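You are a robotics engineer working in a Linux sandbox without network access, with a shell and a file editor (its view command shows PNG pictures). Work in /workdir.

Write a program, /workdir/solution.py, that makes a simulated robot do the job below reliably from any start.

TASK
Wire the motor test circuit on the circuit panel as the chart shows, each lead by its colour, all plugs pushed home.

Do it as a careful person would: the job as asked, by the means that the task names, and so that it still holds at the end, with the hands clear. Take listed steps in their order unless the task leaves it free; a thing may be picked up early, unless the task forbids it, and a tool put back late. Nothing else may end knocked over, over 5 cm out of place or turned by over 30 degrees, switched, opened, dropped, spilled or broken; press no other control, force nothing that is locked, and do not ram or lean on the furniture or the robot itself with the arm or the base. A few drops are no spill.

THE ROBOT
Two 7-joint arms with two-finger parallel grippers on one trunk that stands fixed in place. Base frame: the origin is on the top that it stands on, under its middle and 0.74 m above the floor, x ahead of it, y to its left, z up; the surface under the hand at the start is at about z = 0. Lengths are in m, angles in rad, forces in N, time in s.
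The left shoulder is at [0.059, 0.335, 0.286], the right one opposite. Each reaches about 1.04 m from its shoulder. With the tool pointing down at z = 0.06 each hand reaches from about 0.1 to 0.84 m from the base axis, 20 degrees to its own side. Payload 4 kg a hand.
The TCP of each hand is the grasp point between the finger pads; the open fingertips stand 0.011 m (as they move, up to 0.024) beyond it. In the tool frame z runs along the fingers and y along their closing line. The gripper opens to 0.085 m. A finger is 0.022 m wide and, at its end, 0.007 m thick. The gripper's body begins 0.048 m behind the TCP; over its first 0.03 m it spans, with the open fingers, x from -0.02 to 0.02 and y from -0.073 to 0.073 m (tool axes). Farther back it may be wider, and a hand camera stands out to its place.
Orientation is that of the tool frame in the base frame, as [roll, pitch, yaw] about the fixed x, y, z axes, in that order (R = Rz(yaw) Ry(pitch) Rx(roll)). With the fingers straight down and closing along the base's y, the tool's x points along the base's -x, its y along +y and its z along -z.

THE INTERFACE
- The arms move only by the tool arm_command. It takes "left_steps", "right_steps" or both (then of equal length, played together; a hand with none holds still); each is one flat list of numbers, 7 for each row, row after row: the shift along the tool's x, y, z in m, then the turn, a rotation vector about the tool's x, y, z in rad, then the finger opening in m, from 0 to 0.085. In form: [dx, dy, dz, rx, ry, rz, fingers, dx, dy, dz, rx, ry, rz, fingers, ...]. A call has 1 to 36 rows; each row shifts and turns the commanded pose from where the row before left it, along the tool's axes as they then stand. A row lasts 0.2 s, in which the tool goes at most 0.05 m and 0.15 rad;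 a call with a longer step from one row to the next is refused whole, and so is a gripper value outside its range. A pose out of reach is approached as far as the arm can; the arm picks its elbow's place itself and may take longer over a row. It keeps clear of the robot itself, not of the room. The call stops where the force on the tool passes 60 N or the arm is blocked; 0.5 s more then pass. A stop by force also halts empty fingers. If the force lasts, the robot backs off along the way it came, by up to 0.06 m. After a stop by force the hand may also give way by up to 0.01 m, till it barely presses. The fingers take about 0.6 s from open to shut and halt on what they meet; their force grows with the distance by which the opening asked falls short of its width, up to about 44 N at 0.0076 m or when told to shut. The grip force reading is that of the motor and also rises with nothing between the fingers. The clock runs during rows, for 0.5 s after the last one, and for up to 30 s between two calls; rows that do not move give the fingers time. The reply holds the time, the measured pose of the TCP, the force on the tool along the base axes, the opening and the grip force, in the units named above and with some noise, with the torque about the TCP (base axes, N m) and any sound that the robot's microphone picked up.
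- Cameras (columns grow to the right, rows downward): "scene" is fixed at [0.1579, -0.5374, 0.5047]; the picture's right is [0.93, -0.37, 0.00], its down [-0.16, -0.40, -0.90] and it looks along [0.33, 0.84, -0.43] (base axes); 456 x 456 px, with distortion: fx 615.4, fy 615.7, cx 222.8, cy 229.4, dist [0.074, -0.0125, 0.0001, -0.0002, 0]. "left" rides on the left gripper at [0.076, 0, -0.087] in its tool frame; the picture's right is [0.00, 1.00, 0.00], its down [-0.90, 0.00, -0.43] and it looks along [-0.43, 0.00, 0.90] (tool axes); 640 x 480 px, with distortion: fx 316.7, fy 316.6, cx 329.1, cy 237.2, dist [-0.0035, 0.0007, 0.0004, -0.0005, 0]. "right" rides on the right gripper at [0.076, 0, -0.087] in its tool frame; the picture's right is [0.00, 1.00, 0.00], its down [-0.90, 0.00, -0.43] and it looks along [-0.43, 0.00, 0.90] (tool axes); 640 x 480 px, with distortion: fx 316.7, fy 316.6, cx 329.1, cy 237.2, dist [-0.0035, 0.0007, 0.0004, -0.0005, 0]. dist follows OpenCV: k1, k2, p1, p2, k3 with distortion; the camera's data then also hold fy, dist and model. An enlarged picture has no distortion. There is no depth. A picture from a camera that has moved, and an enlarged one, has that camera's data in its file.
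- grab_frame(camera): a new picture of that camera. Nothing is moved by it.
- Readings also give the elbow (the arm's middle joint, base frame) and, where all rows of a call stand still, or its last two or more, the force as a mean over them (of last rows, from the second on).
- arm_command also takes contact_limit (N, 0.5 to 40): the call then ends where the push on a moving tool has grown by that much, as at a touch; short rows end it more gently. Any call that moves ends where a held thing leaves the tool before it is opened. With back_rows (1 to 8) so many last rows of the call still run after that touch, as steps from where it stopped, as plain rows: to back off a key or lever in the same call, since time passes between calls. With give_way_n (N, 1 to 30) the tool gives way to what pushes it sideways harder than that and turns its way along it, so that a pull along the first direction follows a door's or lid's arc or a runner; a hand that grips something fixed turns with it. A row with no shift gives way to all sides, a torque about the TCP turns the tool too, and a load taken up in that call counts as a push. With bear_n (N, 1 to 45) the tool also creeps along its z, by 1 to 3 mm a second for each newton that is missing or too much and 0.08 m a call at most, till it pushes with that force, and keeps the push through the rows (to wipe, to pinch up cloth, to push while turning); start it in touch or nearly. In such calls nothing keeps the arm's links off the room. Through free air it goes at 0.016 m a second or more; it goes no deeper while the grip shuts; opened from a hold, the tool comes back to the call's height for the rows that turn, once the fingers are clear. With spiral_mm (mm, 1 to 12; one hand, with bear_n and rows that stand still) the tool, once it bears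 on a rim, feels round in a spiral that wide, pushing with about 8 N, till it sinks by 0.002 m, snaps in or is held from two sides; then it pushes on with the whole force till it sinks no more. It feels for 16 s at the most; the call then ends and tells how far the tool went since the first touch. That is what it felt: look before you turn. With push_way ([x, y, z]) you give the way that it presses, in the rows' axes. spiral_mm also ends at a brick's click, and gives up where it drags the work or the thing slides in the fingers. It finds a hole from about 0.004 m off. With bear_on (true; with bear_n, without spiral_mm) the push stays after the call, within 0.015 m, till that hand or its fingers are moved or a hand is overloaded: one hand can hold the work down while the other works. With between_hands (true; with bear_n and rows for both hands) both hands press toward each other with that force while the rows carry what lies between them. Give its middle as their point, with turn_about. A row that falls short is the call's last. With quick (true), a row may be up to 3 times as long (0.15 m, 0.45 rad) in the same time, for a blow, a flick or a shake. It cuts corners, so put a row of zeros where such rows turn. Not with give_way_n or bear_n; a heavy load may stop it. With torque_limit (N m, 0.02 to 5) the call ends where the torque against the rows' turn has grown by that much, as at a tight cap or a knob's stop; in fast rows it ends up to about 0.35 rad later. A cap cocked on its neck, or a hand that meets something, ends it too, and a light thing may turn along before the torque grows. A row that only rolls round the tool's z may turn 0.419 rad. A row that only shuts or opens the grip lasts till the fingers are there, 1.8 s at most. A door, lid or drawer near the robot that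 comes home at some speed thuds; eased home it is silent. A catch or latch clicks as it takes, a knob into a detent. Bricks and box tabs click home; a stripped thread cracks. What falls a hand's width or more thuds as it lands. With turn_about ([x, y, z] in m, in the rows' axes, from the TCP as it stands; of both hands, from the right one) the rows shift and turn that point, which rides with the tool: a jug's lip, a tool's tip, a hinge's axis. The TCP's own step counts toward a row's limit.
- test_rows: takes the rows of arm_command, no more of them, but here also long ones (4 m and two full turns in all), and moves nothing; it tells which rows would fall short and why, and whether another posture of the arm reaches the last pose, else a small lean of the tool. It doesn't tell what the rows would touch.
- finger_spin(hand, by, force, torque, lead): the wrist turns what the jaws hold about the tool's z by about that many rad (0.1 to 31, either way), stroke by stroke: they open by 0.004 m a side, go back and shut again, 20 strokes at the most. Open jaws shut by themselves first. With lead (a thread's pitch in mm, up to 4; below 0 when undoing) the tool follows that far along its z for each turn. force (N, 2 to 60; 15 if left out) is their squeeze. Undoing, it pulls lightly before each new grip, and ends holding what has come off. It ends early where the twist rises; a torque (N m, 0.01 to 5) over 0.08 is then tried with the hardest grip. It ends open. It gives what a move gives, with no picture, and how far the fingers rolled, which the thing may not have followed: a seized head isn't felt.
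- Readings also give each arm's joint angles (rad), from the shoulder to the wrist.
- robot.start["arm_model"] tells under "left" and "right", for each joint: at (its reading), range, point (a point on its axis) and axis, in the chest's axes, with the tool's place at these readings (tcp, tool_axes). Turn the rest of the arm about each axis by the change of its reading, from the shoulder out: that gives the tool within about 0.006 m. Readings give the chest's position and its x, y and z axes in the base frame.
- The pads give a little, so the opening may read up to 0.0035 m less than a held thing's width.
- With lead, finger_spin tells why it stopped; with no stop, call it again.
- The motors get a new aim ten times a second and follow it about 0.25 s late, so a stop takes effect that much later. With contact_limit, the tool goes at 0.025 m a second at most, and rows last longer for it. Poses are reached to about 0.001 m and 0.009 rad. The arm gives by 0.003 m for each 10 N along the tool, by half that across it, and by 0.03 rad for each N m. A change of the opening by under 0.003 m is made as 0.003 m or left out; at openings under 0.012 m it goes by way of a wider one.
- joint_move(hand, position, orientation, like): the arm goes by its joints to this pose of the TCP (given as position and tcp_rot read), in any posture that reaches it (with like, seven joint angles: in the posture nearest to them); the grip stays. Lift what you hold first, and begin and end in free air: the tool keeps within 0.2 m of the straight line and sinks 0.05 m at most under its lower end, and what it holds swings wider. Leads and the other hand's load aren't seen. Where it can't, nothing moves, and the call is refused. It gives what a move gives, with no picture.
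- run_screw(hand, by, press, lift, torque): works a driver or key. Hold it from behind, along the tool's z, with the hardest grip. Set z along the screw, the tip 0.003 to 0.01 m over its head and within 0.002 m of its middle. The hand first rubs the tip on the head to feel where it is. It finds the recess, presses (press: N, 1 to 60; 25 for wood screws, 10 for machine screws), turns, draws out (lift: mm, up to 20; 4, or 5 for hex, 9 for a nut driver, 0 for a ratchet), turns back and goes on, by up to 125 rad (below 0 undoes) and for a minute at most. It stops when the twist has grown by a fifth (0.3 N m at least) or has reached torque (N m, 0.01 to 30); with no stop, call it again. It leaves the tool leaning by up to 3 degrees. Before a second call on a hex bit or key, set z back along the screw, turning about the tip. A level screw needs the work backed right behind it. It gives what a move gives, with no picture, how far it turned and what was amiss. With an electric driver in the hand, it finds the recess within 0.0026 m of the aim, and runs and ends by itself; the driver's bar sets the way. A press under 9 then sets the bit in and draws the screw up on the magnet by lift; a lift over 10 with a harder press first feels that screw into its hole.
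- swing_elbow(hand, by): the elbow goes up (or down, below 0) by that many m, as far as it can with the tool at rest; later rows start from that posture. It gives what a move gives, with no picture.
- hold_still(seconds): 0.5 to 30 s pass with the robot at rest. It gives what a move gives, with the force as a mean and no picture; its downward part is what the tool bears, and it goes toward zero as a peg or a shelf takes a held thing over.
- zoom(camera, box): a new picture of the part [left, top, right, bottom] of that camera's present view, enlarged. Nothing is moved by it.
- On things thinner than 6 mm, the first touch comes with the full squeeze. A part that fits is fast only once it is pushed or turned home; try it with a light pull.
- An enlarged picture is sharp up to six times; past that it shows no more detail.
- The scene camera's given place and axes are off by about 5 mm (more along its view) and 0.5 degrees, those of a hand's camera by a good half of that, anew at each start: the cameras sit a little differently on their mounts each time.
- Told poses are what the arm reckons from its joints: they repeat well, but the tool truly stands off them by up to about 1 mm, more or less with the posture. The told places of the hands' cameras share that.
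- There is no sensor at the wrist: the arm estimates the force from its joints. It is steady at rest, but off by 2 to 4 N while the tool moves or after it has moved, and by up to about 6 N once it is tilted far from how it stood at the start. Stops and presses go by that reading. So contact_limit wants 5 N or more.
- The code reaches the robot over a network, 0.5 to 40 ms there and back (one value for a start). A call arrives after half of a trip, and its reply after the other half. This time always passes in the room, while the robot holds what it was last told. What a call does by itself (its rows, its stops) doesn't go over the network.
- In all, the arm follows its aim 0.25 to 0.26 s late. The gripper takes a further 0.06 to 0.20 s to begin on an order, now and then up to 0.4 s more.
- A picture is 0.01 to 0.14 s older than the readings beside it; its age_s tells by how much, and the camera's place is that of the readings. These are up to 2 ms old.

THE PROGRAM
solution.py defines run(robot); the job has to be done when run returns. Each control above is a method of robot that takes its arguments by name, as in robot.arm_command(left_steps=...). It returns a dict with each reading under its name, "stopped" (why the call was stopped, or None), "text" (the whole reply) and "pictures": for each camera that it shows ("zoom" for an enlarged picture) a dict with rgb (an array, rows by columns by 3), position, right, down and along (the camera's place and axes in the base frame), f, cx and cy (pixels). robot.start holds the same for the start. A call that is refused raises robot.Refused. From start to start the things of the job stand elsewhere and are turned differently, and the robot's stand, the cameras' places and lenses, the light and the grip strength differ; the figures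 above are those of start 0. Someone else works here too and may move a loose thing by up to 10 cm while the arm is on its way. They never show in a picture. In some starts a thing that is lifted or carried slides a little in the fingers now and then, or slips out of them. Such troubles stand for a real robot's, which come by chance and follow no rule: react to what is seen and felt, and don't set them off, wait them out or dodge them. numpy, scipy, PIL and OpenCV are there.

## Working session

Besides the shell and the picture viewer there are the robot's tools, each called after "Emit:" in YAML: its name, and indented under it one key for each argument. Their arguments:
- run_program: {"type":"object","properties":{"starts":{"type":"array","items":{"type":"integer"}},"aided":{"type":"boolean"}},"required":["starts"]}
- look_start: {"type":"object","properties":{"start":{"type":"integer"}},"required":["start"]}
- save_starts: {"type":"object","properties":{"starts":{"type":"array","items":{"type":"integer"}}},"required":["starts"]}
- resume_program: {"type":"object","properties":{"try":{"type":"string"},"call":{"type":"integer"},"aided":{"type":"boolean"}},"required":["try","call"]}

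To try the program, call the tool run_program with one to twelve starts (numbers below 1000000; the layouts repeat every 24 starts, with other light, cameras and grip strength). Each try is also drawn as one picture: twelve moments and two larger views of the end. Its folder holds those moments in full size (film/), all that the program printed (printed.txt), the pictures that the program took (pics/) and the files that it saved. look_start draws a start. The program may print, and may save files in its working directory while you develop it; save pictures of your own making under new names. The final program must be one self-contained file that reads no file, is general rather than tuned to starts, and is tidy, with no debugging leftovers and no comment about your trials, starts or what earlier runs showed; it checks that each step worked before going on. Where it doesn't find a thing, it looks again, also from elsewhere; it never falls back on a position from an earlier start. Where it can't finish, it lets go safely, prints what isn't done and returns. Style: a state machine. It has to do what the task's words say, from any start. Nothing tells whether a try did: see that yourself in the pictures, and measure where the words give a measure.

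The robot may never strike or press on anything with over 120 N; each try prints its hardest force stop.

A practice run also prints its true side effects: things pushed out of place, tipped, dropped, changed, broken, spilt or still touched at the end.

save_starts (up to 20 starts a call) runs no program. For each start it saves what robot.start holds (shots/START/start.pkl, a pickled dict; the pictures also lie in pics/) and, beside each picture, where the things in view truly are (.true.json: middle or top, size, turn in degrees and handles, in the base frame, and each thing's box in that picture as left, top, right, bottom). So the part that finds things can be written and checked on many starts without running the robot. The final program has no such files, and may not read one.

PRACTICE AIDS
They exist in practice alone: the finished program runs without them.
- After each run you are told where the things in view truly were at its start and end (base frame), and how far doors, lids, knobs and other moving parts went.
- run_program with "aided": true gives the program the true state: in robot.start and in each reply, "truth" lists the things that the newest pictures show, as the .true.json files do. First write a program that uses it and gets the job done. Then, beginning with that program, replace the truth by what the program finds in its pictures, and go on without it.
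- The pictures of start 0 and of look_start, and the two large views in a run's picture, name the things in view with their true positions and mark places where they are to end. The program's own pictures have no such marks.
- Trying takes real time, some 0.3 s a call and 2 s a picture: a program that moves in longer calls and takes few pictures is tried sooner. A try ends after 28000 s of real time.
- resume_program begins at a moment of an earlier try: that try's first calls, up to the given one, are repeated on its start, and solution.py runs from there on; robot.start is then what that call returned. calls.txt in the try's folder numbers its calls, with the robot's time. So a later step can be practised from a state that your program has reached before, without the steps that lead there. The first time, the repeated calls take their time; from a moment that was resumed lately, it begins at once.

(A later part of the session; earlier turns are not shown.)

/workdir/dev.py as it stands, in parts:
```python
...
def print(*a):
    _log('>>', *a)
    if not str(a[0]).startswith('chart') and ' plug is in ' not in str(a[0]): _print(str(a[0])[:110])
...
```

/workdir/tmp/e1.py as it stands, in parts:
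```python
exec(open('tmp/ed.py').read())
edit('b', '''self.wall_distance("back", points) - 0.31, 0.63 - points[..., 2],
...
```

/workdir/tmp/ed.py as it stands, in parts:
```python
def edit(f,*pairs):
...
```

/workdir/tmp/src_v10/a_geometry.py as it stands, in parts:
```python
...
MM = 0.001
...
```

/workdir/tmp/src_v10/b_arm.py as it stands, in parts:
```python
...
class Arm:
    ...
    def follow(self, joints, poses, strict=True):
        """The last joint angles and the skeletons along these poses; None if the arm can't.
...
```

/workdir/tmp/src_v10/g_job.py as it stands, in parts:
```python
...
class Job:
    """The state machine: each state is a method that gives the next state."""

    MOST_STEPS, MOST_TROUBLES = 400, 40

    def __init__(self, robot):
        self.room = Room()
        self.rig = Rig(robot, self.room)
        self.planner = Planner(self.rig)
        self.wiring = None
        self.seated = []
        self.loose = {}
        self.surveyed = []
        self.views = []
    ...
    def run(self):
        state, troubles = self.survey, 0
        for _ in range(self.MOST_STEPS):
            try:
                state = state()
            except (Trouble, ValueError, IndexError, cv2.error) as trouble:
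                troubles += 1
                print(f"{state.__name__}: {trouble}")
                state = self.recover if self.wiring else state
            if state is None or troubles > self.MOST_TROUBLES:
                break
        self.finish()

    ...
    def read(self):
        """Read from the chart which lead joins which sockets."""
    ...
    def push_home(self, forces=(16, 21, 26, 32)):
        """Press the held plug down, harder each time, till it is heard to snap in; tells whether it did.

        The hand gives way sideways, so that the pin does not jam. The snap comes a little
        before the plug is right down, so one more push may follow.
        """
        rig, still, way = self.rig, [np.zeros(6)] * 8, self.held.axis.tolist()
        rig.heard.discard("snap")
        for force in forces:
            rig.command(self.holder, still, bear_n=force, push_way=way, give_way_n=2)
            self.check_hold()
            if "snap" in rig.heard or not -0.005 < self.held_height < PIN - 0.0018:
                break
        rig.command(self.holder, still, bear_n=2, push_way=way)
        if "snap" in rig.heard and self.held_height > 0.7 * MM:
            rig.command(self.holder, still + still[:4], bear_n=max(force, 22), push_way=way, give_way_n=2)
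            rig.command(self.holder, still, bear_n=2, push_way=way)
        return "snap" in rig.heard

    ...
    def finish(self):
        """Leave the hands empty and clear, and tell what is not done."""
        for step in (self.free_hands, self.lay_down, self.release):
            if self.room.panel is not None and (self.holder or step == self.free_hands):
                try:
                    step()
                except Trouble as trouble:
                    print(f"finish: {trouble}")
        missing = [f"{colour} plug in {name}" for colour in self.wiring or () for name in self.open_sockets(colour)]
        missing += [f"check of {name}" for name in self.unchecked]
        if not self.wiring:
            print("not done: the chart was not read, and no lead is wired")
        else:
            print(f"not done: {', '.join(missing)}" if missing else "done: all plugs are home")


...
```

```bash
cd /workdir; cat src/c_vision.py
```

```text
# ---------------------------------------------------------------- pictures

# Hue, half the range of hue, and saturation of each lead.
COLOURS = {"red": (2, 19, 0.62), "yellow": (46, 19, 0.68), "green": (122, 32, 0.5), "blue": (222, 17, 0.6)}


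class Camera:
    """A camera at one place, and the boxes that hide things from it."""

    def __init__(self, pose, screens, focus=317.0, middle=(329, 237), size=(640, 480)):
        self.pose, self.screens = pose, screens
        self.focus, self.middle, self.size = focus, np.array(middle), np.array(size)

    @property
    def eye(self):
        return self.pose[:3, 3]

    def project(self, points):
        seen = (points - self.eye) @ self.pose[:3, :3]
        return self.middle + self.focus * seen[..., :2] / np.maximum(seen[..., 2:], MM)

    def at_height(self, pixels, height):
        flat = (pixels - self.middle) / self.focus
        ray = np.concatenate([flat, np.ones_like(flat[..., :1])], -1) @ self.pose[:3, :3].T
        return self.eye + ray * (height - self.eye[2]) / np.minimum(ray[..., 2:], -0.01)

    def pixel_size(self, point):
        return np.maximum((point - self.eye) @ self.pose[:3, 2], 0.02) / self.focus

    def shows(self, points):
        """Which of the points are in the picture and not hidden."""
        pixels = self.project(points)
        seen = ((pixels > 1) & (pixels < self.size - 2)).all(-1)
        for pose, boxes in self.screens:
            eye = place(inverse(pose), self.eye)
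            rays = place(inverse(pose), points) - eye + 1e-9
            for low, high in boxes - eye:
                if (low > 0).any() or (high < 0).any():
                    a, b = low / rays, high / rays
                    enter, leave = np.minimum(a, b).max(-1), np.maximum(a, b).min(-1)
                    seen &= (enter > leave) | (enter > 1) | (leave < 0)
        return seen


class View(Camera):
    """A picture from the camera that sits at mount on a tool."""

    def __init__(self, picture, tool, mount, screens):
        self.rgb, self.tool = picture["rgb"].astype(np.float32), tool
        super().__init__(tool @ mount, screens, picture["f"], (picture["cx"], picture["cy"]),
                         self.rgb.shape[1::-1])
        self.whiteness = self.rgb.min(-1)
        self.tints = {}

    def sample(self, image, points):
        """The image's values at rows and columns of points; zero outside the picture."""
        return cv2.remap(image, self.project(points).astype(np.float32), None, cv2.INTER_LINEAR)

    def in_sight(self, depth=0.2):
        """For each pixel, whether it sees as far as this depth, or down to the table."""
        pixels = np.stack(np.meshgrid(*(np.arange(2, n, 5.0) for n in self.size)), -1)
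        flat = (pixels - self.middle) / self.focus
        rays = np.concatenate([flat, np.ones_like(flat[..., :1])], -1) @ self.pose[:3, :3].T
        points = self.eye + rays * np.minimum(depth, self.eye[2] / np.maximum(-rays[..., 2:], 0.01))
        return cv2.resize(self.shows(points).astype(np.float32), tuple(self.size))

    def tint(self, colour, blur=1.0, close=False):
        """For each pixel, from 0 to 1, how much it has of a lead's colour.

        In a close view the gloss on a plug shows, so that a paler colour counts in full.
        """
        blur = round(max(blur, 0.4), 1)
        if (colour, close) not in self.tints:
            hue, width, full = COLOURS[colour]
            smooth = cv2.GaussianBlur(self.rgb, (0, 0), 1.3 if close else 0.7)
            h, s, v = cv2.split(cv2.cvtColor(smooth, cv2.COLOR_RGB2HSV))
            gate = np.exp(-np.square(np.square(((h - hue + 180) % 360 - 180) / width)))
            full *= 0.58 if close else 1
            self.tints[colour, close] = np.clip((s * v / (v + 5) - 0.12) / (full - 0.12), 0, 1) * gate
        if (colour, close, blur) not in self.tints:
            self.tints[colour, close, blur] = cv2.GaussianBlur(self.tints[colour, close], (0, 0), blur)
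        return self.tints[colour, close, blur]

    def foreign(self, colour):
        """For each pixel, how much it has of the colours of the other leads."""
        if colour not in self.tints:
            self.tints[colour] = np.max([self.tint(other) for other in COLOURS if other != colour], axis=0)
        return self.tints[colour]


def grid(xs, ys):
    x, y = np.meshgrid(xs, ys)
    return np.stack([x, y, np.zeros_like(x)], -1)


def peak(image, allowed=True):
    """The place of the highest allowed value inside an image's border, to a part of a pixel."""
    inside = np.where(allowed, image[1:-1, 1:-1], -np.inf)
    row, column = np.add(np.unravel_index(inside.argmax(), inside.shape), 1)
    parts = [np.clip((c - a) / (4 * b - 2 * a - 2 * c + 1e-6), -1, 1)
             for a, b, c in (image[row, column - 1:column + 2], image[row - 1:row + 2, column])]
    return np.array([column + parts[0], row + parts[1], 0])


# ---------------------------------------------------------------- walls, panel and chart

def find_wall(views, facings, offsets, span, least):
    """The straight foot of a wall as (normal, offset), or None.

    It lies across one of the azimuths facings, within offsets, and the least length of it has
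    to be seen within span.
    """
    distances = np.arange(*offsets, 0.003)
    points = grid(distances, np.arange(*span, 0.006))
    bare = [cv2.erode(view.in_sight(1.0), np.ones((9, 9))) - 2 * sum(view.tint(colour, 2) for colour in COLOURS)
            for view in views]
    best = 0.035, None
    for facing in facings:
        line = place(on_table(0, 0, np.radians(facing)), points)
        shade = np.log(np.vstack([view.sample(view.rgb, line) for view in views]) + 5)
        seen = np.vstack([view.sample(mask, line) for view, mask in zip(views, bare)]) > 0.6
        step, seen = shade[:, 4:] - shade[:, :-4], seen[:, 4:] & seen[:, :-4]
        usable = seen.sum(0) * 0.006 > least
        if usable.any():
            step = np.nanmedian(np.where(seen[..., None], step, np.nan)[:, usable], axis=0)
            strength = np.abs(step.mean(1)) + 4 * step.std(1)
            if strength.max() > best[0]:
                best = strength.max(), (heading(facing), distances[1:-3][usable][strength.argmax()])
    return best[1]


def find_left_wall(views, facings, offsets):
    return find_wall(views, facings, offsets, (-0.62, -0.1), 0.11)


def find_back_wall(views, left_wall, offsets):
    normal, end = left_wall
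    return find_wall(views, [azimuth(normal) - 90], offsets, (-0.6, end - 0.02), 0.15)


class Pattern:
    """The light and dark places of a flat face that is fixed to a thing on the table."""

    STEP = 0.003

    def __init__(self, face, low, high, marks):
        self.face = face
        self.points = grid(*(np.arange(a, b, self.STEP) for a, b in zip(low, high)))
        fine = grid(*(np.arange(3 * n) * MM + a - MM for a, n in zip(low, self.points.shape[1::-1])))
        shade = np.full(fine.shape[:2], 0.62, np.float32)
        for x, y, half_x, half_y, value in marks:
            shade[(np.abs(fine[..., 0] - x) < half_x) & (np.abs(fine[..., 1] - y) < half_y)] = value
        shade = cv2.resize(shade, self.points.shape[1::-1], interpolation=cv2.INTER_AREA)
        self.detail = self.detail_of(shade, np.ones_like(shade))

    @staticmethod
    def detail_of(shade, seen):
        sharp, soft = (cv2.GaussianBlur(shade * seen, (0, 0), blur)
                       / (cv2.GaussianBlur(seen, (0, 0), blur) + 1e-6) for blur in (0.9, 6))
        return (sharp / (soft + 1e-6) - 1) * seen

    def search(self, view, poses, reach):
        """The best match and its pose, sliding within the face by up to reach from each pose."""
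        low, high = self.points[0, 0, :2] - reach, self.points[-1, -1, :2] + reach
        points = grid(*(np.arange(a, b + MM, self.STEP) for a, b in zip(low, high)))
        blur = 0.4 * self.STEP / view.pixel_size(poses[len(poses) // 2][:3, 3])
        image = np.dstack([cv2.GaussianBlur(view.whiteness, (0, 0), max(blur, 0.5)), view.in_sight()])
        best = -1, None
        for pose in poses:
            shade, seen = cv2.split(view.sample(image, place(pose @ self.face, points)))
            detail = self.detail_of(shade, (seen > 0.99).astype(np.float32))
            detail += 0.01 * np.resize(np.float32([1, -1, 0]), detail.shape)
            match = cv2.matchTemplate(detail, self.detail, cv2.TM_CCOEFF_NORMED)
            row, column = np.unravel_index(match.argmax(), match.shape)
            if match.max() > best[0]:
                slide = self.face[:3, :3] @ (points[row, column] - self.points[0, 0])
                best = match.max(), pose @ motion(slide * (1, 1, 0))
        return best


def drawing_marks(middle, scale):
    """The sockets and the names under them, as they stand on the panel and on the chart."""
    marks = [(x, y, 0.0066, 0.0066, 0.6 if "SWITCH" in name else 0.3) for name, (x, y, _) in SOCKETS.items()]
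    marks += [(x, (0.012, -0.080)[index // 3], 0.0045 * len(part), 0.005, 0.65)
              for index, (part, (x, *_)) in enumerate(zip(PARTS, PART_PLACES))]
    return [(middle[0] + scale * x, middle[1] + scale * y, scale * a, scale * b, value)
            for x, y, a, b, value in marks]


PANEL_PATTERN = Pattern(PANEL_FACE, -PANEL_HALF - 0.008, PANEL_HALF + 0.008, [
    (0, 0, *PANEL_HALF, 0.4), (0, 0, *PANEL_HALF - 0.003, 1), *drawing_marks((0, 0), 1),
    *((*part, 0.3) for part in PART_PLACES), (*PART_PLACES[4] - (0, 0, 0.003, 0.003), 1.3)])
CHART_PATTERN = Pattern(CHART_FACE, (-0.21, 0.01), (0.21, 0.255), [
    (0, 0.15, 0.22, 0.15, 1), *drawing_marks(DRAWING_MIDDLE, DRAWING_SCALE),
    *((0.101, y, 0.0064, 0.0224, 0.25) for y in 0.058 + 0.0573 * np.arange(4)),
    *((0.155, y, 0.04, 0.006, 0.65) for y in 0.046 + 0.028 * np.arange(8))])


def find_discs(view, face, middles, radius, reach=0.005):
    """Where the discs that should be near these middles on a face are in the picture; NaN if unsure."""
    step = 0.25 * MM
    count = int((radius + reach) / step) + 9
    patch = grid(*[np.arange(-count, count + 1) * step] * 2)
    out = (np.linalg.norm(patch, axis=-1) - radius) / (0.55 * MM)
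    kernel = out * np.exp(-out ** 2 / 2)
    kernel = np.where(kernel > 0, kernel / kernel[kernel > 0].sum(), -kernel / kernel[kernel < 0].sum())
    ring = np.array([heading(a) for a in range(0, 360, 10)]) * [[[radius - MM]], [[radius + MM]]]
    found = np.full((len(middles), 2), np.nan)
    for index, middle in enumerate(middles):
        if not view.shows(place(face, middle + ring[1])).all():
            continue
        shade = view.sample(view.whiteness, place(face, middle + patch))
        fit = cv2.filter2D(shade, -1, kernel)
        spot = middle + patch[0, 0] + step * peak(fit, np.linalg.norm(patch, axis=-1)[1:-1, 1:-1] < reach)
        inner, outer = view.sample(view.whiteness, place(face, spot + ring))
        if (outer - inner).min() > 0.05 * np.median(outer) and outer.min() > 0.7 * np.median(outer):
            found[index] = view.project(place(face, spot))
    return found


def fit_pose(view, pose, points, pixels, least=3):
    """The pose on the table that brings a thing's points to these pixels; None if they disagree."""
    good = ~np.isnan(pixels[:, 0])
    if good.sum() < least:
        return None
    size = view.pixel_size(pose[:3, 3]) / MM

    def misses(change):
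        seen = view.project(place(pose @ on_table(*change), points[good]))
        return np.append(size * (seen - pixels[good]), 30 * change[2])

    fit = least_squares(misses, np.zeros(3), loss="soft_l1", f_scale=0.5, x_scale=0.01)
    return pose @ on_table(*fit.x) if np.median(np.abs(fit.fun)) < 0.9 else None


SOCKET_POINTS = np.array(list(SOCKETS.values()))
DOT_POINTS = DRAWING_MIDDLE + DRAWING_SCALE * SOCKET_POINTS * (1, 1, 0)


def turned(pose, degrees):
    return [pose @ on_table(0, 0, np.radians(each)) for each in degrees]


def search_panel(view, near=None):
    """The panel's rough pose from anywhere on the table or from near a pose, or None."""
    if near is None:
        _, near = PANEL_PATTERN.search(view, turned(on_table(0.3, 0.05, -np.pi / 2), range(-60, 61, 5)),
                                       (0.4, 0.33))
    match, pose = PANEL_PATTERN.search(view, turned(near, np.arange(-3, 3.1, 1)), 0.021)
    return pose if match > 0.4 else None


def panel_collars(view, pose):
    return find_discs(view, pose, SOCKET_POINTS, COLLAR)


LABEL_POINTS = np.array([(x + shift, y, FACE) for x in PART_PLACES[:3, 0] for y in (0.012, -0.080)
                         for shift in (-0.014, 0, 0.014)])
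LABEL_STEP = 0.5 * MM


def label_points(pose, middle, margin=0):
    """A grid over a piece of a name on the panel, wider by a margin of so many steps."""
    return place(pose, middle + LABEL_STEP * grid(*(np.arange(-n - margin, n + margin + 1) for n in (18, 12))))


def photograph_labels(views, pose):
    """Pieces of the names on the panel, each from the view that shows it best."""
    patches = []
    for middle in LABEL_POINTS:
        points = label_points(pose, middle)
        view = min(views, key=lambda each: each.pixel_size(place(pose, middle)).item() - each.shows(points).mean())
        patches.append(view.sample(view.whiteness, points))
    return patches


def find_labels(view, pose, patches, reach=24):
    """Where those pieces are in the picture, within so many steps of their places; NaN if unsure."""
    found = np.full((len(LABEL_POINTS), 2), np.nan)
    for index, (middle, patch) in enumerate(zip(LABEL_POINTS, patches)):
        if not view.shows(place(pose, middle)[None])[0]:
            continue
        blur = 0.5 * view.pixel_size(place(pose, middle)).item() / LABEL_STEP
        match = cv2.matchTemplate(view.sample(view.whiteness, label_points(pose, middle, reach)),
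                                  cv2.GaussianBlur(patch, (0, 0), blur), cv2.TM_CCOEFF_NORMED)
        if match[1:-1, 1:-1].max() > 0.8:
            spot = middle + LABEL_STEP * (peak(match) - (reach, reach, 0))
            found[index] = view.project(place(pose, spot))
    return found


def locate_panel(view, last, labels):
    """The panel's exact pose from its sockets and their names, or None.

    It is looked for where it was last, then round about there, then anywhere.
    """
    for search in (lambda: last, lambda: PANEL_PATTERN.search(view, turned(last, range(-24, 25, 3)), 0.075)[1],
                   lambda: search_panel(view)):
        if (pose := search()) is None:
            break
        rough = fit_pose(view, pose, LABEL_POINTS, find_labels(view, pose, labels))
        pose = pose if rough is None else rough
        pixels = np.vstack([panel_collars(view, pose), find_labels(view, pose, labels, 4)])
        if (pose := fit_pose(view, pose, np.vstack([SOCKET_POINTS, LABEL_POINTS]), pixels)) is not None:
            return pose
    return None


def search_chart(view):
    """The chart's rough pose, or None."""
    poses = [on_table(0, 0, np.radians(yaw)) @ motion((0, offset, 0))
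             for yaw in range(-110, -69, 5) for offset in np.arange(0.34, 0.66, 0.012)]
    _, near = CHART_PATTERN.search(view, poses, (0.45, 0.003))
    poses = [pose @ motion((0, offset, 0)) for pose in turned(near, np.arange(-4, 4.1, 1))
             for offset in np.arange(-0.012, 0.0121, 0.003)]
    match, pose = CHART_PATTERN.search(view, poses, (0.021, 0.003))
    return pose if match > 0.35 else None


def read_chart(view, chart):
    """For each lead's colour the names of its two sockets, or None.

    A socket in use is drawn as a dot of the lead's colour with a light ring round it.
    """
    face = chart @ CHART_FACE
    circle = np.array([heading(a) for a in range(0, 360, 15)])
    spots = grid(*[np.arange(-0.005, 0.0051, 0.0005)] * 2).reshape(-1, 1, 3)
    tints = {colour: view.tint(colour) for colour in COLOURS}
    wiring = {colour: [] for colour in COLOURS}
    for name, dot in zip(SOCKETS, DOT_POINTS):
        if not view.shows(place(face, dot + 0.007 * circle)).all():
            return None
        core, ring, rim, card = (view.sample(view.whiteness, place(face, dot + spots + radius * circle))
                                 for radius in (0.003, 0.0054, 0.0071, 0.0095))
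        best = (card - rim - core).mean(1).argmax()
        if np.median(ring[best] - core[best]) > 0.2 * np.median(card[best]):
            inside = place(face, dot + spots[best] + 0.002 * circle)[None]
            amounts = {colour: view.sample(tint, inside).mean() for colour, tint in tints.items()}
            colour = max(amounts, key=amounts.get)
            if amounts[colour] < 0.4:
                return None
            wiring[colour].append(name)
    return wiring if all(len(ends) == 2 for ends in wiring.values()) else None


def calibrate(sightings, panel):
    """The hands' camera mounts and the panel's pose from (hand, view, collar pixels) sightings.

    Each view may stand a little off its told place. The last result is the typical miss.
    """
    spreads = np.r_[np.tile(np.repeat([0.004, 0.008], 3), 2), np.ones(3), np.full(3 * len(sightings), 0.7 * MM)]

    def unpack(x):
        mounts = {hand: CAMERA @ motion(*x[6 * i:6 * i + 6].reshape(2, 3)) for i, hand in enumerate(OTHER)}
        return mounts, panel @ on_table(*x[12:15])

    def misses(x):
        mounts, pose = unpack(x)
        out = [x / spreads]
        for (hand, view, pixels), offset in zip(sightings, x[15:].reshape(-1, 3)):
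            view.pose, good = shifted(view.tool, offset) @ mounts[hand], ~np.isnan(pixels[:, 0])
            points = place(pose, SOCKET_POINTS[good])
            out.append(((view.project(points) - pixels[good]) * view.pixel_size(points)[:, None]).ravel() / 1e-4)
        return np.concatenate(out)

    fit = least_squares(misses, np.zeros(len(spreads)), loss="soft_l1", f_scale=2, x_scale=0.003)
    return (*unpack(fit.x), 1e-4 * np.median(np.abs(fit.fun[len(spreads):])))
```

```bash
cd /workdir; cat src/d_plugs.py | sed -e '/^def standing_height/,/^def free_side/{/^def free_side/!d}'
```

```text
# ---------------------------------------------------------------- finding plugs

@dataclass
class Plug:
    """The middle of a sleeve's front face, the way its pin points, and how well it matched."""
    front: np.ndarray
    axis: np.ndarray
    match: float = 1.0

    def at(self, behind):
        return self.front - np.multiply.outer(behind, self.axis)

    @property
    def middle(self):
        return self.at(0.011)

    @property
    def ends(self):
        return self.at(np.array([-PIN, PLUG_BODY]))

    def offset(self, other):
        """How far the ends of two plugs are apart, at the most."""
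        return np.linalg.norm(self.ends - other.ends, axis=1).max()

    def moved(self, pose):
        return Plug(place(pose, self.front), pose[:3, :3] @ self.axis, self.match)


# A plug's outline as (distance behind the front face, radius), and its front rim as cosines.
PROFILE = MM * np.array([(2, 5.5), (5, 5.5), (8, 5.5), (12, 5.5), (16, 5.5), (20, 5.5), (24, 5.0),
                         (26, 4.6), (29.5, 3.1), (32, 2.9), (35, 2.6), (39, 1.7)])
RIM = np.array([-0.75, -0.65, -0.55, 0.55, 0.65, 0.75])
ON_SLEEVE = np.r_[np.tile(PROFILE[:, 0] < 0.025, 2), np.ones(len(RIM))]


def outline(eye, fronts, axes, reach):
    """For many plugs, points by reach inside and outside their outline, and which of them count."""
    sight = unit(fronts - 0.011 * axes - eye)
    along = (axes * sight).sum(-1, keepdims=True)
    side, onward = unit(np.cross(axes, sight) + 1e-9), unit(axes - along * sight + 1e-9)
    bulge = np.cross(axes, side) * np.where(along < 0, -1, 1)
    fronts, axes, side, onward, bulge = (each[:, None] for each in (fronts, axes, side, onward, bulge))
    behind, radius = np.tile(PROFILE, (2, 1)).T
    outward = side * np.repeat([1, -1], len(PROFILE))[:, None]
    flank = fronts - behind[:, None] * axes + radius[:, None] * outward
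    rim = fronts + SLEEVE / 2 * (RIM[:, None] * side + np.sqrt(1 - RIM ** 2)[:, None] * bulge)
    flank_step = outward * np.minimum(reach, radius)[:, None]
    edge = np.concatenate([flank, rim], 1)
    step = np.concatenate([flank_step, np.broadcast_to(reach * onward, rim.shape)], 1)
    covered = np.sqrt((SLEEVE / 2) ** 2 - radius ** 2 + 1e-12) * np.abs(along)
    clear = (behind < 0.027) | ((behind - 0.023) * np.sqrt(1 - along ** 2) > covered)
    return edge - step, edge + step, np.concatenate([clear, np.ones(rim.shape[:2], bool)], 1)


class Matcher:
    """Tells how well plugs near a given one match each view, at a sharpness in metres.

    The first view is trusted; the others may be out of line with it by a slack. Where another
    lead crosses a plug, that tells neither for nor against it.
    """

    def __init__(self, views, colour, near, sharpness, whole=False):
        self.parts = []
        for view in views:
            size = view.pixel_size(near.middle).item()
            reach = max(sharpness, 1.3 * size)
            inner, _, clear = outline(view.eye, near.front[None], near.axis[None], reach)
            if whole:
                weights = np.full(clear.shape[1], view.shows(near.at(np.array([-0.005, 0.03]))).all())
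            else:
                weights = (clear & view.shows(inner))[0]
            if (weights * ON_SLEEVE).sum() > 5:
                skew = np.cross(view.eye - near.middle, views[0].eye - near.middle)
                tint = view.tint(colour, 0.55 * reach / size, close=size < 0.3 * MM)
                self.parts.append((view, tint, view.foreign(colour), reach, weights / weights.sum(),
                                   skew / (np.linalg.norm(skew) + 1e-6)))

    def __call__(self, fronts, axes, slack=0.0):
        scores = []
        for view, tint, foreign, reach, weights, skew in self.parts:
            inner, outer, _ = outline(view.eye, fronts + slack * skew, axes, reach)
            inner, outer, covered = view.sample(tint, inner), view.sample(tint, outer), view.sample(foreign, inner)
            score = inner - outer - 0.7 * ON_SLEEVE * (1 - inner)
            scores.append((score + np.minimum(1.3 * covered, 1) * (0.1 - score)) @ weights)
        return np.array(scores)


def fit_plug(views, colour, plug, stages, bias=None, flat=False):
    """The plug near the given one that matches best; its match is that of the worst view.

    Each stage is a sharpness with a spread of place and of direction. A flat plug keeps its height.
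    """
    slack = 0.0
    for sharpness, shift, turn in stages:
        matcher = Matcher(views, colour, plug, sharpness)
        if not matcher.parts:
            return Plug(plug.front, plug.axis, 0.0)
        ways = frame(plug.middle, plug.axis, UP)[:3, :3].T * [[not flat], [1], [1]]

        def unpack(x):
            axes = unit(plug.axis + x[:, 3:5] @ ways[:2])
            return plug.middle + x[:, :3] @ ways + 0.011 * axes, axes, x[:, 5:]

        def score(x):
            fronts, axes, slacks = unpack(x)
            total = matcher(fronts, axes, slacks).mean(0) - 0.02 * (slacks[:, 0] / 0.0025) ** 4
            return total + (bias(fronts, axes) if bias else 0)

        best = climb(score, [0] * 5 + [slack], [shift] * 3 + [turn] * 2 + [0.7 * MM])
        fronts, axes, slacks = unpack(best[None])
        plug, slack = Plug(fronts[0], axes[0], matcher(fronts, axes, slacks).min()), best[5]
    return plug


def refit_plug(views, colour, expected, jaw_line, lenient):
    """A held plug that should be as expected but may have slid, or None if the views don't show it.

    A poor match, or, if lenient, one view alone, can only confirm that the plug has stayed.
    """
    def is_sure(plug):
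        return plug.match > 0.55 and len(Matcher(views, colour, plug, MM).parts) == len(views)

    def has_stayed(plug, within=0.003):
        return plug.offset(expected) < within

    def bias(fronts, axes):
        slid = np.linalg.norm(fronts - expected.front, axis=1) / 0.002
        turned = np.linalg.norm(axes - expected.axis, axis=1) / 0.08
        return -0.02 * (np.log1p(slid ** 2) + np.log1p(turned ** 2)) - 10 * (axes @ jaw_line) ** 2

    first = fit_plug(views, colour, expected, STAGES, bias)
    if first.match > 0.45 and has_stayed(first):
        return first
    grip = expected.at(0.012)
    starts = (Plug(grip + 0.012 * axis, axis)
              for axis in (rotate(expected.axis, jaw_line, turn) for turn in (0, -20, 20, -40, 40)))
    fits = [fit_plug(views, colour, start, ((0.003, 0.005, 0.2), *STAGES), bias) for start in starts]
    if sure := list(filter(is_sure, [first, *fits])):
        return max(sure, key=lambda plug: plug.match)
    if first.match > 0.25 and has_stayed(first):
        return first
    if first.match > 0.12 and has_stayed(first, 0.006) and fit_plug(views[:1], colour, first, STAGES[1:]).match > 0.65:
        return first
    for view in views if lenient else ():
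        plug = fit_plug([view], colour, expected, STAGES[1:], bias)
        if plug.match > 0.45 and has_stayed(plug):
            return plug
    return None


def along_pin(view, colour, plug, jaw_line):
    """A held plug, turned between the jaws to the line of its pin; None if a view from the side shows no pin there.

    The pin is a smooth strip without a lead's colour between two straight edges.
    """
    if not view.shows(plug.at(np.array([-0.004, -0.014]))).all():
        return None
    turns, half = np.arange(-15, 16), 8
    axes = np.array([rotate(plug.axis, jaw_line, turn) for turn in turns])
    sides = unit(np.cross(axes, plug.front - view.eye))
    along, aside = np.arange(3, 14.1, 0.5)[:, None, None] * MM, np.arange(-14, 15)[:, None] * MM / 4
    points = plug.front + along * axes[:, None, None] + aside * sides[:, None, None]
    smooth = cv2.GaussianBlur(view.rgb, (0, 0), 0.2 * MM / view.pixel_size(plug.front).item())
    strips, tint = (view.sample(image, points.reshape(-1, len(aside), 3)).reshape(*points.shape[:3], -1)
                    for image in (smooth, np.maximum(view.tint(colour), view.foreign(colour))))
    lengthwise, crosswise = (np.linalg.norm(np.gradient(strips, axis=axis), axis=-1) for axis in (1, 2))
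    edge = np.tanh(np.maximum(crosswise - lengthwise, 0) / 8).mean(1)
    flaws = (1.5 * np.tanh(lengthwise / 24) + (tint[..., 0] > 0.8)).mean(1)
    scores = np.max([np.sqrt(edge[:, at - half] * edge[:, at + half]) - flaws[:, at - 6:at + 7].mean(1)
                     - 0.004 * (at - 14) ** 2 for at in range(9, 20)], axis=0) - 0.06 * np.log1p((turns / 8) ** 2)
    return Plug(plug.front, axes[scores.argmax()], plug.match) if scores.max() > 0.25 else None


def free_side(view, plug):
    """The level way from a plug away from another that lies close beside it, or None if none does."""
    aside = unit(np.cross(plug.axis, UP))
    tint = np.max([view.tint(colour) for colour in COLOURS], axis=0)
    line = plug.at(np.arange(-8, 23, 2) * MM)[:, None]
    covered = [max((view.sample(tint, line + np.outer(sign * np.arange(near, near + 11) * MM, aside)).mean(1)
                    > 0.62).mean() for near in (8, 13)) for sign in (1, -1)]
    return aside * np.sign(covered[1] - covered[0]) if max(covered) > 0.3 else None


def lifts(room, fronts, axes):
    """How far the front and the back of a sleeve, and the tip of the pin, are off the ground."""
    lift = room.ground_distance(np.stack([fronts, fronts - 0.022 * axes, fronts + (PIN - 0.002) * axes]))
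    lift[:2] -= SLEEVE / 2 * np.sqrt(1 - np.minimum(axes[:, 2] ** 2, 1))
    lift[2] -= 0.002
    return lift


def resting(room):
    """A bias toward plugs that lie on the table or the panel, and against those sunk into them."""
    def bias(fronts, axes):
        lift = lifts(room, fronts, axes)
        return (-0.02 * np.tanh(np.abs(lift[:2]) / 0.005)).sum(0) + 20 * np.minimum(lift + MM, 0).sum(0)
    return bias


def settled(plug, view, colour, room):
    """A plug that all but lies flat, set flat; any other, kept out of the ground."""
    lift = lifts(room, plug.front[None], plug.axis[None])[:, 0]
    sight = unit(view.eye - plug.middle)
    for ground in (0, FACE):
        height = ground + SLEEVE / 2 - plug.middle[2]
        if np.abs(lift[:2]).max() < 0.003 and abs(plug.axis[2]) < 0.14 and abs(height) < 0.003:
            axis = across(plug.axis, UP)
            flat = Plug(plug.middle + height * sight / sight[2] + 0.011 * axis, axis)
            flat = fit_plug([view], colour, flat, STAGES[1:], flat=True)
            return Plug(flat.front, flat.axis, plug.match)
    return Plug(plug.front - min(lift.min(), 0) * sight, plug.axis, plug.match)


def blobs(view, colour):
    """The pixels of patches of a colour that are too thick for a cord."""
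    points = grid(np.arange(0.02, 0.76, 0.0015), np.arange(-0.6, 0.82, 0.0015)) + SLEEVE / 2 * UP
    size = view.pixel_size(view.at_height(view.middle, 0)).item()
    flat = view.sample(view.tint(colour, min(0.6 * MM / size, 3)), points)
    flat = cv2.GaussianBlur(cv2.erode(flat, cv2.getStructuringElement(cv2.MORPH_ELLIPSE, (5, 5))), (0, 0), 1.5)
    peaks = (flat > 0.25) & (flat >= cv2.dilate(flat, np.ones((7, 7))))
    pixels = view.project(points[peaks][np.argsort(-flat[peaks])])
    return pixels[view.shows(view.at_height(pixels, FACE + 0.006))][:24]


def in_stereo(views, plug):
    sights = [view.eye - plug.middle for view in views if view.shows(plug.at(np.array([0, 0.022]))).all()]
    return any(angle_between(a, b) > 12 for a, b in itertools.combinations(sights, 2))


LIES = np.array([heading(a, down) for down in (0, -25, 25, 55) for a in range(0, 360, 15)])
HEIGHTS = SLEEVE / 2 + np.arange(0, 0.076, 0.005)
STAGES = ((0.002, 0.003, 0.15), (0.0007, 0.001, 0.05))


def plug_at(pixel, view, views, colour, room):
    """The plug that explains a blob: one that the views agree on, else one flat on the table."""
    bias = resting(room)
    for used, heights, lies, flat in ((views, HEIGHTS, LIES, False), ([view], HEIGHTS[:1], LIES[:24], True)):
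        best = 0.0, None
        axes = np.repeat(lies, 9, axis=0)
        offsets = np.resize([(along, aside) for along in (5, 11, 17) for aside in (-4, 0, 4)], (len(axes), 2))
        offsets = MM * (offsets[:, :1] * axes + offsets[:, 1:] * unit(np.cross(axes, UP)))
        for middle in view.at_height(pixel, heights[:, None]):
            near = Plug(middle + 0.011 * heading(0), heading(0))
            others = [each for each in used if each is not view and each.shows(middle[None])[0]]
            if room.ground_distance(middle[None])[0] < 0.002 or not view.shows(middle[None])[0]:
                continue
            if not flat and all(each.sample(each.tint(colour), middle[None, None]) < 0.4 for each in others):
                continue
            matcher = Matcher(used, colour, near, 0.0025, whole=True)
            if matcher.parts:
                scores = matcher(middle + offsets, axes).mean(0) + bias(middle + offsets, axes)
                if scores.max() > best[0]:
                    best = scores.max(), Plug(middle + offsets[scores.argmax()], axes[scores.argmax()])
        if best[1]:
            plug = fit_plug(used, colour, best[1], STAGES, bias, flat)
            on_chart = plug.middle[2] > 0.015 and room.chart_distance(plug.middle[None])[0] < 0.012
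            matches = plug.match > (0.26 if plug.middle[2] < 0.012 else 0.36)
            if matches and (flat or in_stereo(views, plug)) and not on_chart:
                plug.match -= 0.2 * flat
                return settled(plug, view, colour, room)
    return None


def find_plugs(views, colour, room, known=(), near=None):
    """The loose plugs of a colour, the best match first; known ones are left out.

    With near, a plug, only those are looked for that the first view shows close to it.
    """
    found = []
    for view in views[:1] if near else views:
        for pixel in blobs(view, colour):
            if near and np.linalg.norm(view.at_height(pixel, near.middle[2]) - near.middle) > 0.025:
                continue
            if all(segment_distance(pixel, *view.project(plug.at(np.array([0, 0.03]))))
                   > 0.005 / view.pixel_size(plug.middle) for plug in [*known, *found]):
                found += filter(None, [plug_at(pixel, view, views, colour, room)])
    found.sort(key=lambda plug: -plug.match)
    return [plug for index, plug in enumerate(found)
            if all(np.linalg.norm(plug.middle - other.middle) > 0.009 for other in [*known, *found[:index]])]


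def find_again(views, colour, room, known, seen):
    """A plug that was seen before, measured anew with the first view, a close one; or None."""
    plug = max((fit_plug(views, colour, seen, stages, resting(room))
                for stages in (STAGES, ((0.003, 0.005, 0.3), *STAGES), ((0.003, 0.005, 0.8), *STAGES))),
               key=lambda each: each.match)
    if plug.match > 0.3 and np.linalg.norm(plug.middle - seen.middle) < 0.012:
        return settled(plug, views[0], colour, room)
    return min(find_plugs(views, colour, room, known, seen), default=None,
               key=lambda each: np.linalg.norm(each.ends - seen.ends))
```

```bash
cd /workdir; cat src/f_plans.py
```

```text
# ---------------------------------------------------------------- grips and plans

BITE = 0.007
HOVER = motion((0, 0, -0.07))
APPROACH = motion((0.025, 0, -0.045))
SAFE_HEIGHT = 0.16
LEASH = 0.265
# Places round a socket's middle at which the pin feels for the hole.
PROBES = [MM * reach * heading(turn)
          for reach, turns in ((0, [0]), (1.3, (0, 180, 240, 120, 60, 300)), (2.4, (180, 0))) for turn in turns]
JAW_BOXES = np.vstack([HAND_BOXES, gripper_boxes(SLEEVE)[:FINGER_BOXES]])
JAW_POINTS = box_points(JAW_BOXES[[0, 1, 2, 3, -4, -3]], 0.004)
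BODY_POINTS = box_points(HAND_BOXES[FINGER_BOXES:], 0.012)


def raised(pose):
    return shifted(pose, max(SAFE_HEIGHT - pose[2, 3], 0.01) * UP)


def plug_clearance(poses, plugs):
    """How near the gripper comes to any of the plugs."""
    if not plugs:
        return 1.0
    behind, radius = MM * np.array([(-14, 2), (-7, 2), (3, 5.5), (11, 5.5), (19, 5.5), (27, 4), (33, 3)]).T
    points = np.array([plug.at(behind) for plug in plugs])
    return min((box_distance(place(inverse(pose), points), HAND_BOXES) - radius).min() for pose in poses)


@dataclass(frozen=True)
class Pinch:
    """A way to take a lying plug from above.

    side is 1 with the camera over the pin and -1 with it over the cord. The tool leans toward
    the cord, rolls round the plug and is skewed against it by so many degrees, and its pads
    reach as far as bite behind the sleeve's front face.
    """
    hand: str
    side: int
    lean: float
    roll: float
    skew: float
    bite: float

    @property
    def cost(self):
        return (0.8 * (self.hand == "right") + 0.35 * (self.side < 0) + abs(self.lean) / 40
                + min(abs(self.roll) / 20, 0.6) + abs(self.skew) / 25 + 30 * max(self.bite - 0.022, 0))

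    def pose(self, plug, room):
        """The tool's pose, as deep as the ground allows, or None."""
        over = rotate(across(UP, plug.axis), plug.axis, self.roll)
        axis, lean = rotate(plug.axis, over, self.skew), np.radians(self.lean)
        down, onward = np.sin(lean) * axis - np.cos(lean) * over, np.cos(lean) * axis + np.sin(lean) * over
        tip = plug.at(self.bite) + 0.011 * onward if lean >= 0 else plug.at(self.bite - 0.022) - 0.011 * onward
        for depth in np.arange(5, 1.9, -0.25) * MM:
            pose = frame(tip + (depth / np.cos(lean) - FINGERTIP) * down, down, self.side * onward)
            if room.ground_distance(place(pose, FINGER_POINTS)).min() > (0.8 if self.roll else 1.4) * MM:
                return pose
        return None


def pinches(plug, for_hand_over):
    """The ways to take a plug, the most promising first."""
    rolls = (0, -8, 8) if abs(plug.axis[2]) < 0.5 else range(-150, 181, 30)
    shapes = ((0, 10, 20, 30, 45), rolls, (0, -10, 10), [BITE]) if for_hand_over else (
        (0, -20, 20, -40, 40, 60), rolls, (0, -20, 20), (0.022, 0.012, 0.034))
    return sorted(itertools.starmap(Pinch, itertools.product(OTHER, (1, -1), *shapes)), key=lambda each: each.cost)


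def between_jaws(plug):
    """A plug in tool axes, as the jaws set it when they shut."""
    return Plug(plug.front * (1, 0, 1), unit(plug.axis * (1, 0, 1)))


@dataclass(frozen=True)
class Takeover:
    """A way to take a held plug from behind.

    The taker's camera is twisted round the plug, away from the giver, and its tool leans
    against the plug, by so many degrees.
    """
    twist: float
    lean: float

    @property
    def cost(self):
        return 0.3 * bool(self.twist) + abs(self.twist) / 400 + abs(self.lean - 20) / 50

    def plug_frame(self, held):
        return frame(held.front, held.axis, rotate(across(-UP, held.axis), held.axis, self.twist))

    def pose(self, held):
        """The taker's pose in the giver's tool axes, or None if the hands would meet."""
        grip = self.plug_frame(held) @ motion(turn=(0, -np.radians(self.lean), 0)) @ motion(-FINGERTIP * UP)
        for stick_out in np.arange(11.5, 16.6, 0.5) * MM:
            pose = shifted(grip, -stick_out * held.axis)
            if box_distance(place(pose, JAW_POINTS), JAW_BOXES).min() > 1.8 * MM:
                gaps = [box_distance(place(each, BODY_POINTS), HAND_BOXES).min() for each in (pose, pose @ APPROACH)]
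                return pose if min(gaps) > 0.008 else None
        return None


TAKEOVERS, STRAIGHT_TAKEOVERS = ([Takeover(twist, lean) for twist in (0, -60, 60, -80, 80, -110, 110) for lean in leans]
                                 for leans in ((20, 10), (4,)))


def winding(poses, anchor):
    """By how many degrees a held cord, which leaves opposite the camera, is wound round the hand after these poses."""
    turns = [(azimuth(pose[:3, 3] - anchor) - azimuth(pose[:3, 0]) + 180) % 360 - 180 for pose in poses]
    return abs(np.degrees(np.unwrap(np.radians(turns))[-1]))


@dataclass
class Meeting:
    """How a plug changes hands: the giver's path and the taker's grip."""
    path: list
    takeover: Takeover


class Planner:
    """Finds moves that the arms can make, without moving them."""

    def __init__(self, rig):
        self.rig, self.room = rig, rig.room

    def reach_down(self, stance, grip, other):
        """The path to over a grip near the table, and the stance when lifted again; or None."""
        rig, top = self.rig, raised(grip @ HOVER)
        if not rig.arms[stance.hand].within_reach(np.array([grip, grip @ HOVER, top])).all():
            return None
        if rig.clearance([grip], other, None) < 0 or not (found := rig.route(stance, top, other)):
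            return None
        lifted = rig.trace(found[1], chain(top, grip @ HOVER, grip, grip @ HOVER, top), other)
        return lifted and (found[0] + chain(top, grip @ HOVER), lifted)

    def shoving(self, stance, pinch, plug, away, other, seated):
        """The poses in which shut fingertips, a little off its line, push a plug back by its pin; or None."""
        axis = across(plug.axis, UP)
        ahead = plug.front + (PIN + BITE + 0.006) * axis + 0.004 * away
        ahead[2] = SLEEVE / 2 + FACE * (plug.front[2] > FACE)
        start = Pinch(pinch.hand, pinch.side, pinch.lean, 0, 0, BITE).pose(Plug(ahead, axis), self.room)
        for length in (0.05, 0.035, 0.022) if start is not None else ():
            stroke = [start, *sweep(start, shifted(start, -length * axis), 0.005)]
            path = chain(stance.pose, start @ HOVER, start, stroke[-1], stroke[-1] @ HOVER, pace=0.02)
            if plug_clearance(path, seated) > 0.002 and self.rig.trace(stance, path, other):
                return stroke
        return None

    def upright(self, held, socket, height, camera):
        """The tool's pose that holds a plug's front face so high over a socket, its camera at an azimuth."""
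        wanted = frame(self.room.socket(socket) + height * UP, -UP, heading(camera))
        return wanted @ inverse(frame(held.front, held.axis, heading(0)))

    def insertion(self, stance, held, socket, seated, other, leash, tried=()):
        """The path to over a socket and the camera's azimuth there, or None.

        The cord leaves the fingers opposite the camera. It should go off the panel, toward the
        rest of the lead if that still lies beside the panel, and not wind round the hand.
        """
        def cost(camera):
            top = self.upright(held, socket, 0.075, camera)
            return (abs(camera - best) + 20 * (round(camera - best) % 30 > 0)
                    + 3 * (max(winding([top], leash[0]) - 95, 0) if leash else 0)
                    + 500 * sum(angle_between(heading(camera), heading(old)) < 45 for old in tried))

        outward = (0 if leash else -1, np.sign(SOCKETS[socket][1]), 0)
        best, wound = azimuth(-self.room.panel[:3, :3] @ outward), None
        for camera in sorted(best + np.arange(-165, 181, 15), key=cost):
            top, home = (self.upright(held, socket, height, camera) for height in (0.075, 0))
            if not self.rig.arms[stance.hand].within_reach(home) or plug_clearance([home], seated) < 0.002:
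                continue
            found = self.rig.route(stance, top, other, leash)
            if found and self.rig.trace(found[1], chain(top, home, home @ HOVER), other):
                if not leash or winding([stance.pose, *found[0]], leash[0]) < 185:
                    return found[0], camera
                wound = wound or (found[0], camera)
        return wound

    def stroke(self, held, socket, camera, way, distance, seated):
        """The poses that draw the pin that way over a socket, just clear of the face, from before a cord on."""
        poses, low = [], self.upright(held, socket, PIN + 0.0014, camera)
        for reach in np.arange(distance - 0.0055, 0.026, 0.002):
            pose, pin = shifted(low, reach * way), self.room.socket(socket) + reach * way + 0.007 * UP
            if (self.room.ground_distance(pin[None])[0] < 0.004 or plug_clearance([pose], seated) < MM
                    or any(np.linalg.norm(pin - plug.front) < 0.016 for plug in seated)):
                break
            poses.append(pose)
        return poses

    def meeting_frames(self, giver):
        """Plug frames for a handover, with x toward the taker's camera, and their costs."""
        edge = place(self.room.panel, (-PANEL_HALF[0], 0, 0))[1]
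        sign = 1 if giver == "left" else -1
        x, y, z, turn, pitch, roll = np.array(list(itertools.product(
            (0.28, 0.32, 0.36, 0.40, 0.44), np.arange(-0.24, 0.121, 0.04), (0.17, 0.21),
            (-45, -20, 0, 20, 45), (10, 25, 40), (-45, -22, 0, 22, 45)))).T
        frames = np.tile(np.eye(4), (len(x), 1, 1))
        angles = np.column_stack([90 * sign + turn, 90 + pitch, 180 + roll])
        frames[:, :3, :3] = Rotation.from_euler("ZYZ", angles, degrees=True).as_matrix()
        frames[:, :3, 3] = np.column_stack([x, edge + y, z])
        costs = (4 * np.abs(x - 0.36) + 2.5 * np.abs(y - 0.12) + 4 * (z - 0.17) + np.abs(turn) / 100
                 + np.abs(pitch - 25) / 100 + np.abs(roll) / 200)
        return frames, costs

    def meeting(self, giver, held, taker, socket, seated, leash, takeovers=TAKEOVERS):
        """A handover, from the stances giver and taker, after which the plug can go into its socket."""
        rig, options = self.rig, []
        frames, costs = self.meeting_frames(giver.hand)
        costs += 0.15 * np.random.default_rng(0).random(len(costs))
        if leash:
            costs[np.linalg.norm(frames[:, :3, 3] - leash[0], axis=1) > leash[1]] = np.inf
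        for takeover in takeovers:
            if (grip := takeover.pose(held)) is None:
                continue
            gives = frames @ inverse(takeover.plug_frame(held))
            total, fit = costs + takeover.cost, np.isfinite(costs)
            for hand, poses in ((giver.hand, gives), (giver.hand, gives @ HOVER),
                                (taker.hand, gives @ grip), (taker.hand, gives @ grip @ APPROACH)):
                wrists = poses[:, :3, 3] - 0.31 * poses[:, :3, 2]
                fit &= rig.arms[hand].within_reach(poses) & (self.room.side_distance(wrists) > 0.07)
                fit &= poses[:, 2, 2] < -0.25
                total += np.maximum(poses[:, 2, 2] + 0.65, 0)
            best = np.flatnonzero(fit)[np.argsort(total[fit])][:400]
            for rank, index in enumerate(best[np.unique(np.geomspace(1, len(best), 24).astype(int) - 1)]
                                         if len(best) else []):
                options.append((total[index] + 0.03 * rank, gives[index], grip, takeover))
        for _, give, grip, takeover in sorted(options, key=lambda option: option[0])[:60]:
            take = give @ grip
            if rig.clearance([give, take], None, 0.1).min() < 0:
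                continue
            path, giving = rig.route(giver, give, taker, leash) or (None, None)
            near = giving and rig.route(taker, take @ APPROACH, giving)
            taking = near and rig.trace(near[1], chain(take @ APPROACH, take), giving)
            gone = taking and rig.trace(giving, chain(give, give @ HOVER), taking)
            if gone and self.insertion(taking, held.moved(inverse(grip)), socket, seated, gone, leash):
                return Meeting(path, takeover)
        return None

    def laying(self, stance, held, other, others, leash, avoid):
        """The path to over a free place where a held plug is easy to take, and the pose that lays it there."""
        rig = self.rig
        edge = place(self.room.panel, (-PANEL_HALF[0], 0, 0))[1]
        now, options = held.moved(stance.pose), []
        for x, y, yaw in itertools.product(np.arange(0.24, 0.47, 0.03), edge + np.arange(0.05, 0.25, 0.03),
                                           range(0, 360, 30)):
            plug = Plug(np.array([x, y, SLEEVE / 2 + MM]), heading(yaw))
            if leash and np.linalg.norm(plug.at(PLUG_BODY) - leash[0]) > leash[1] - 0.02:
                continue
            away = unit((plug.front - leash[0]) * (1, 1, 0)) if leash else heading(135)
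            space = min([np.linalg.norm(plug.middle - each.middle) for each in [*others, *avoid]] + [0.07])
            options.append((angle_between(plug.axis, away) / 120 + angle_between(plug.axis, now.axis) / 300
                            + 3 * abs(x - 0.36) + 2 * abs(y - edge - 0.14) - 25 * space, plug))
        options = [plug for _, plug in sorted(options, key=lambda option: option[0]) if self.is_handy(plug)][:40]
        poses = []
        for pitch, plug, side in itertools.product((0, 15, 30, 50, 75), options, (1, -1)):
            rise = max((PIN * np.sin(np.radians(pitch)) - 0.003), 0)
            wanted = frame(plug.front + rise * UP, heading(azimuth(plug.axis), pitch), np.cross(UP, plug.axis))
            poses.append(wanted @ inverse(frame(held.front, held.axis, np.array([0, side, 0]))))
        lowest = now.ends[now.ends[:, 2].argmin()]
        poses += [shifted(stance.pose, plug.front + rise * UP - lowest) for rise in (0, 0.02) for plug in options]
        for pose in poses:
            if pose[2, 2] > -0.4 or rig.clearance([pose], other, None) < 0 or plug_clearance([pose], others) < 0:
                continue
            top = raised(pose @ HOVER)
            found = rig.route(stance, top, other, leash)
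            if found and rig.trace(found[1], chain(top, pose, pose @ HOVER), other):
                return found[0], pose
        return None

    def is_handy(self, plug):
        """Whether the left hand can take a plug that lies so, with its tool upright."""
        grip = frame(plug.front + 0.02 * UP, -UP, plug.axis)
        return (self.rig.arms["left"].within_reach(np.array([grip, shifted(grip, 0.02 * heading(180))])).all()
                and self.room.side_distance(plug.front[None] + 0.1 * UP)[0] > 0.11)
```

```bash
cd /workdir; python - <<'P'
exec(open('tmp/ed.py').read())
edit('g',
'''        if "snap" in rig.heard and self.held_height > 0.7 * MM:''',
'''        if "snap" in rig.heard and self.held_height > -0.0025:''',
'''        The hand gives way sideways, so that the pin does not jam. The snap comes a little
        before the plug is right down, so one more push may follow.''',
'''        The hand gives way sideways, so that the pin does not jam. The snap comes a little before
        the plug is right down, so one more push follows, unless the fingers have slid far down the sleeve.''',
'''            except (Trouble, ValueError, IndexError, cv2.error) as trouble:''',
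'''            except self.MISHAPS as trouble:''',
'''    MOST_STEPS, MOST_TROUBLES = 400, 40
''',
'''    MOST_STEPS, MOST_TROUBLES = 400, 40
    MISHAPS = (Trouble, ValueError, IndexError, cv2.error)
''',
'''                except Trouble as trouble:
                    print(f"finish''',
'''                except self.MISHAPS as trouble:
                    print(f"finish''')
P
./build.sh dev; grep -n "MISHAPS\|-0.0025" src/g_job.py
```

```text
2737 lines
18:    MISHAPS = (Trouble, ValueError, IndexError, cv2.error)
40:            except self.MISHAPS as trouble:
604:        if "snap" in rig.heard and self.held_height > -0.0025:
792:                except self.MISHAPS as trouble:
```

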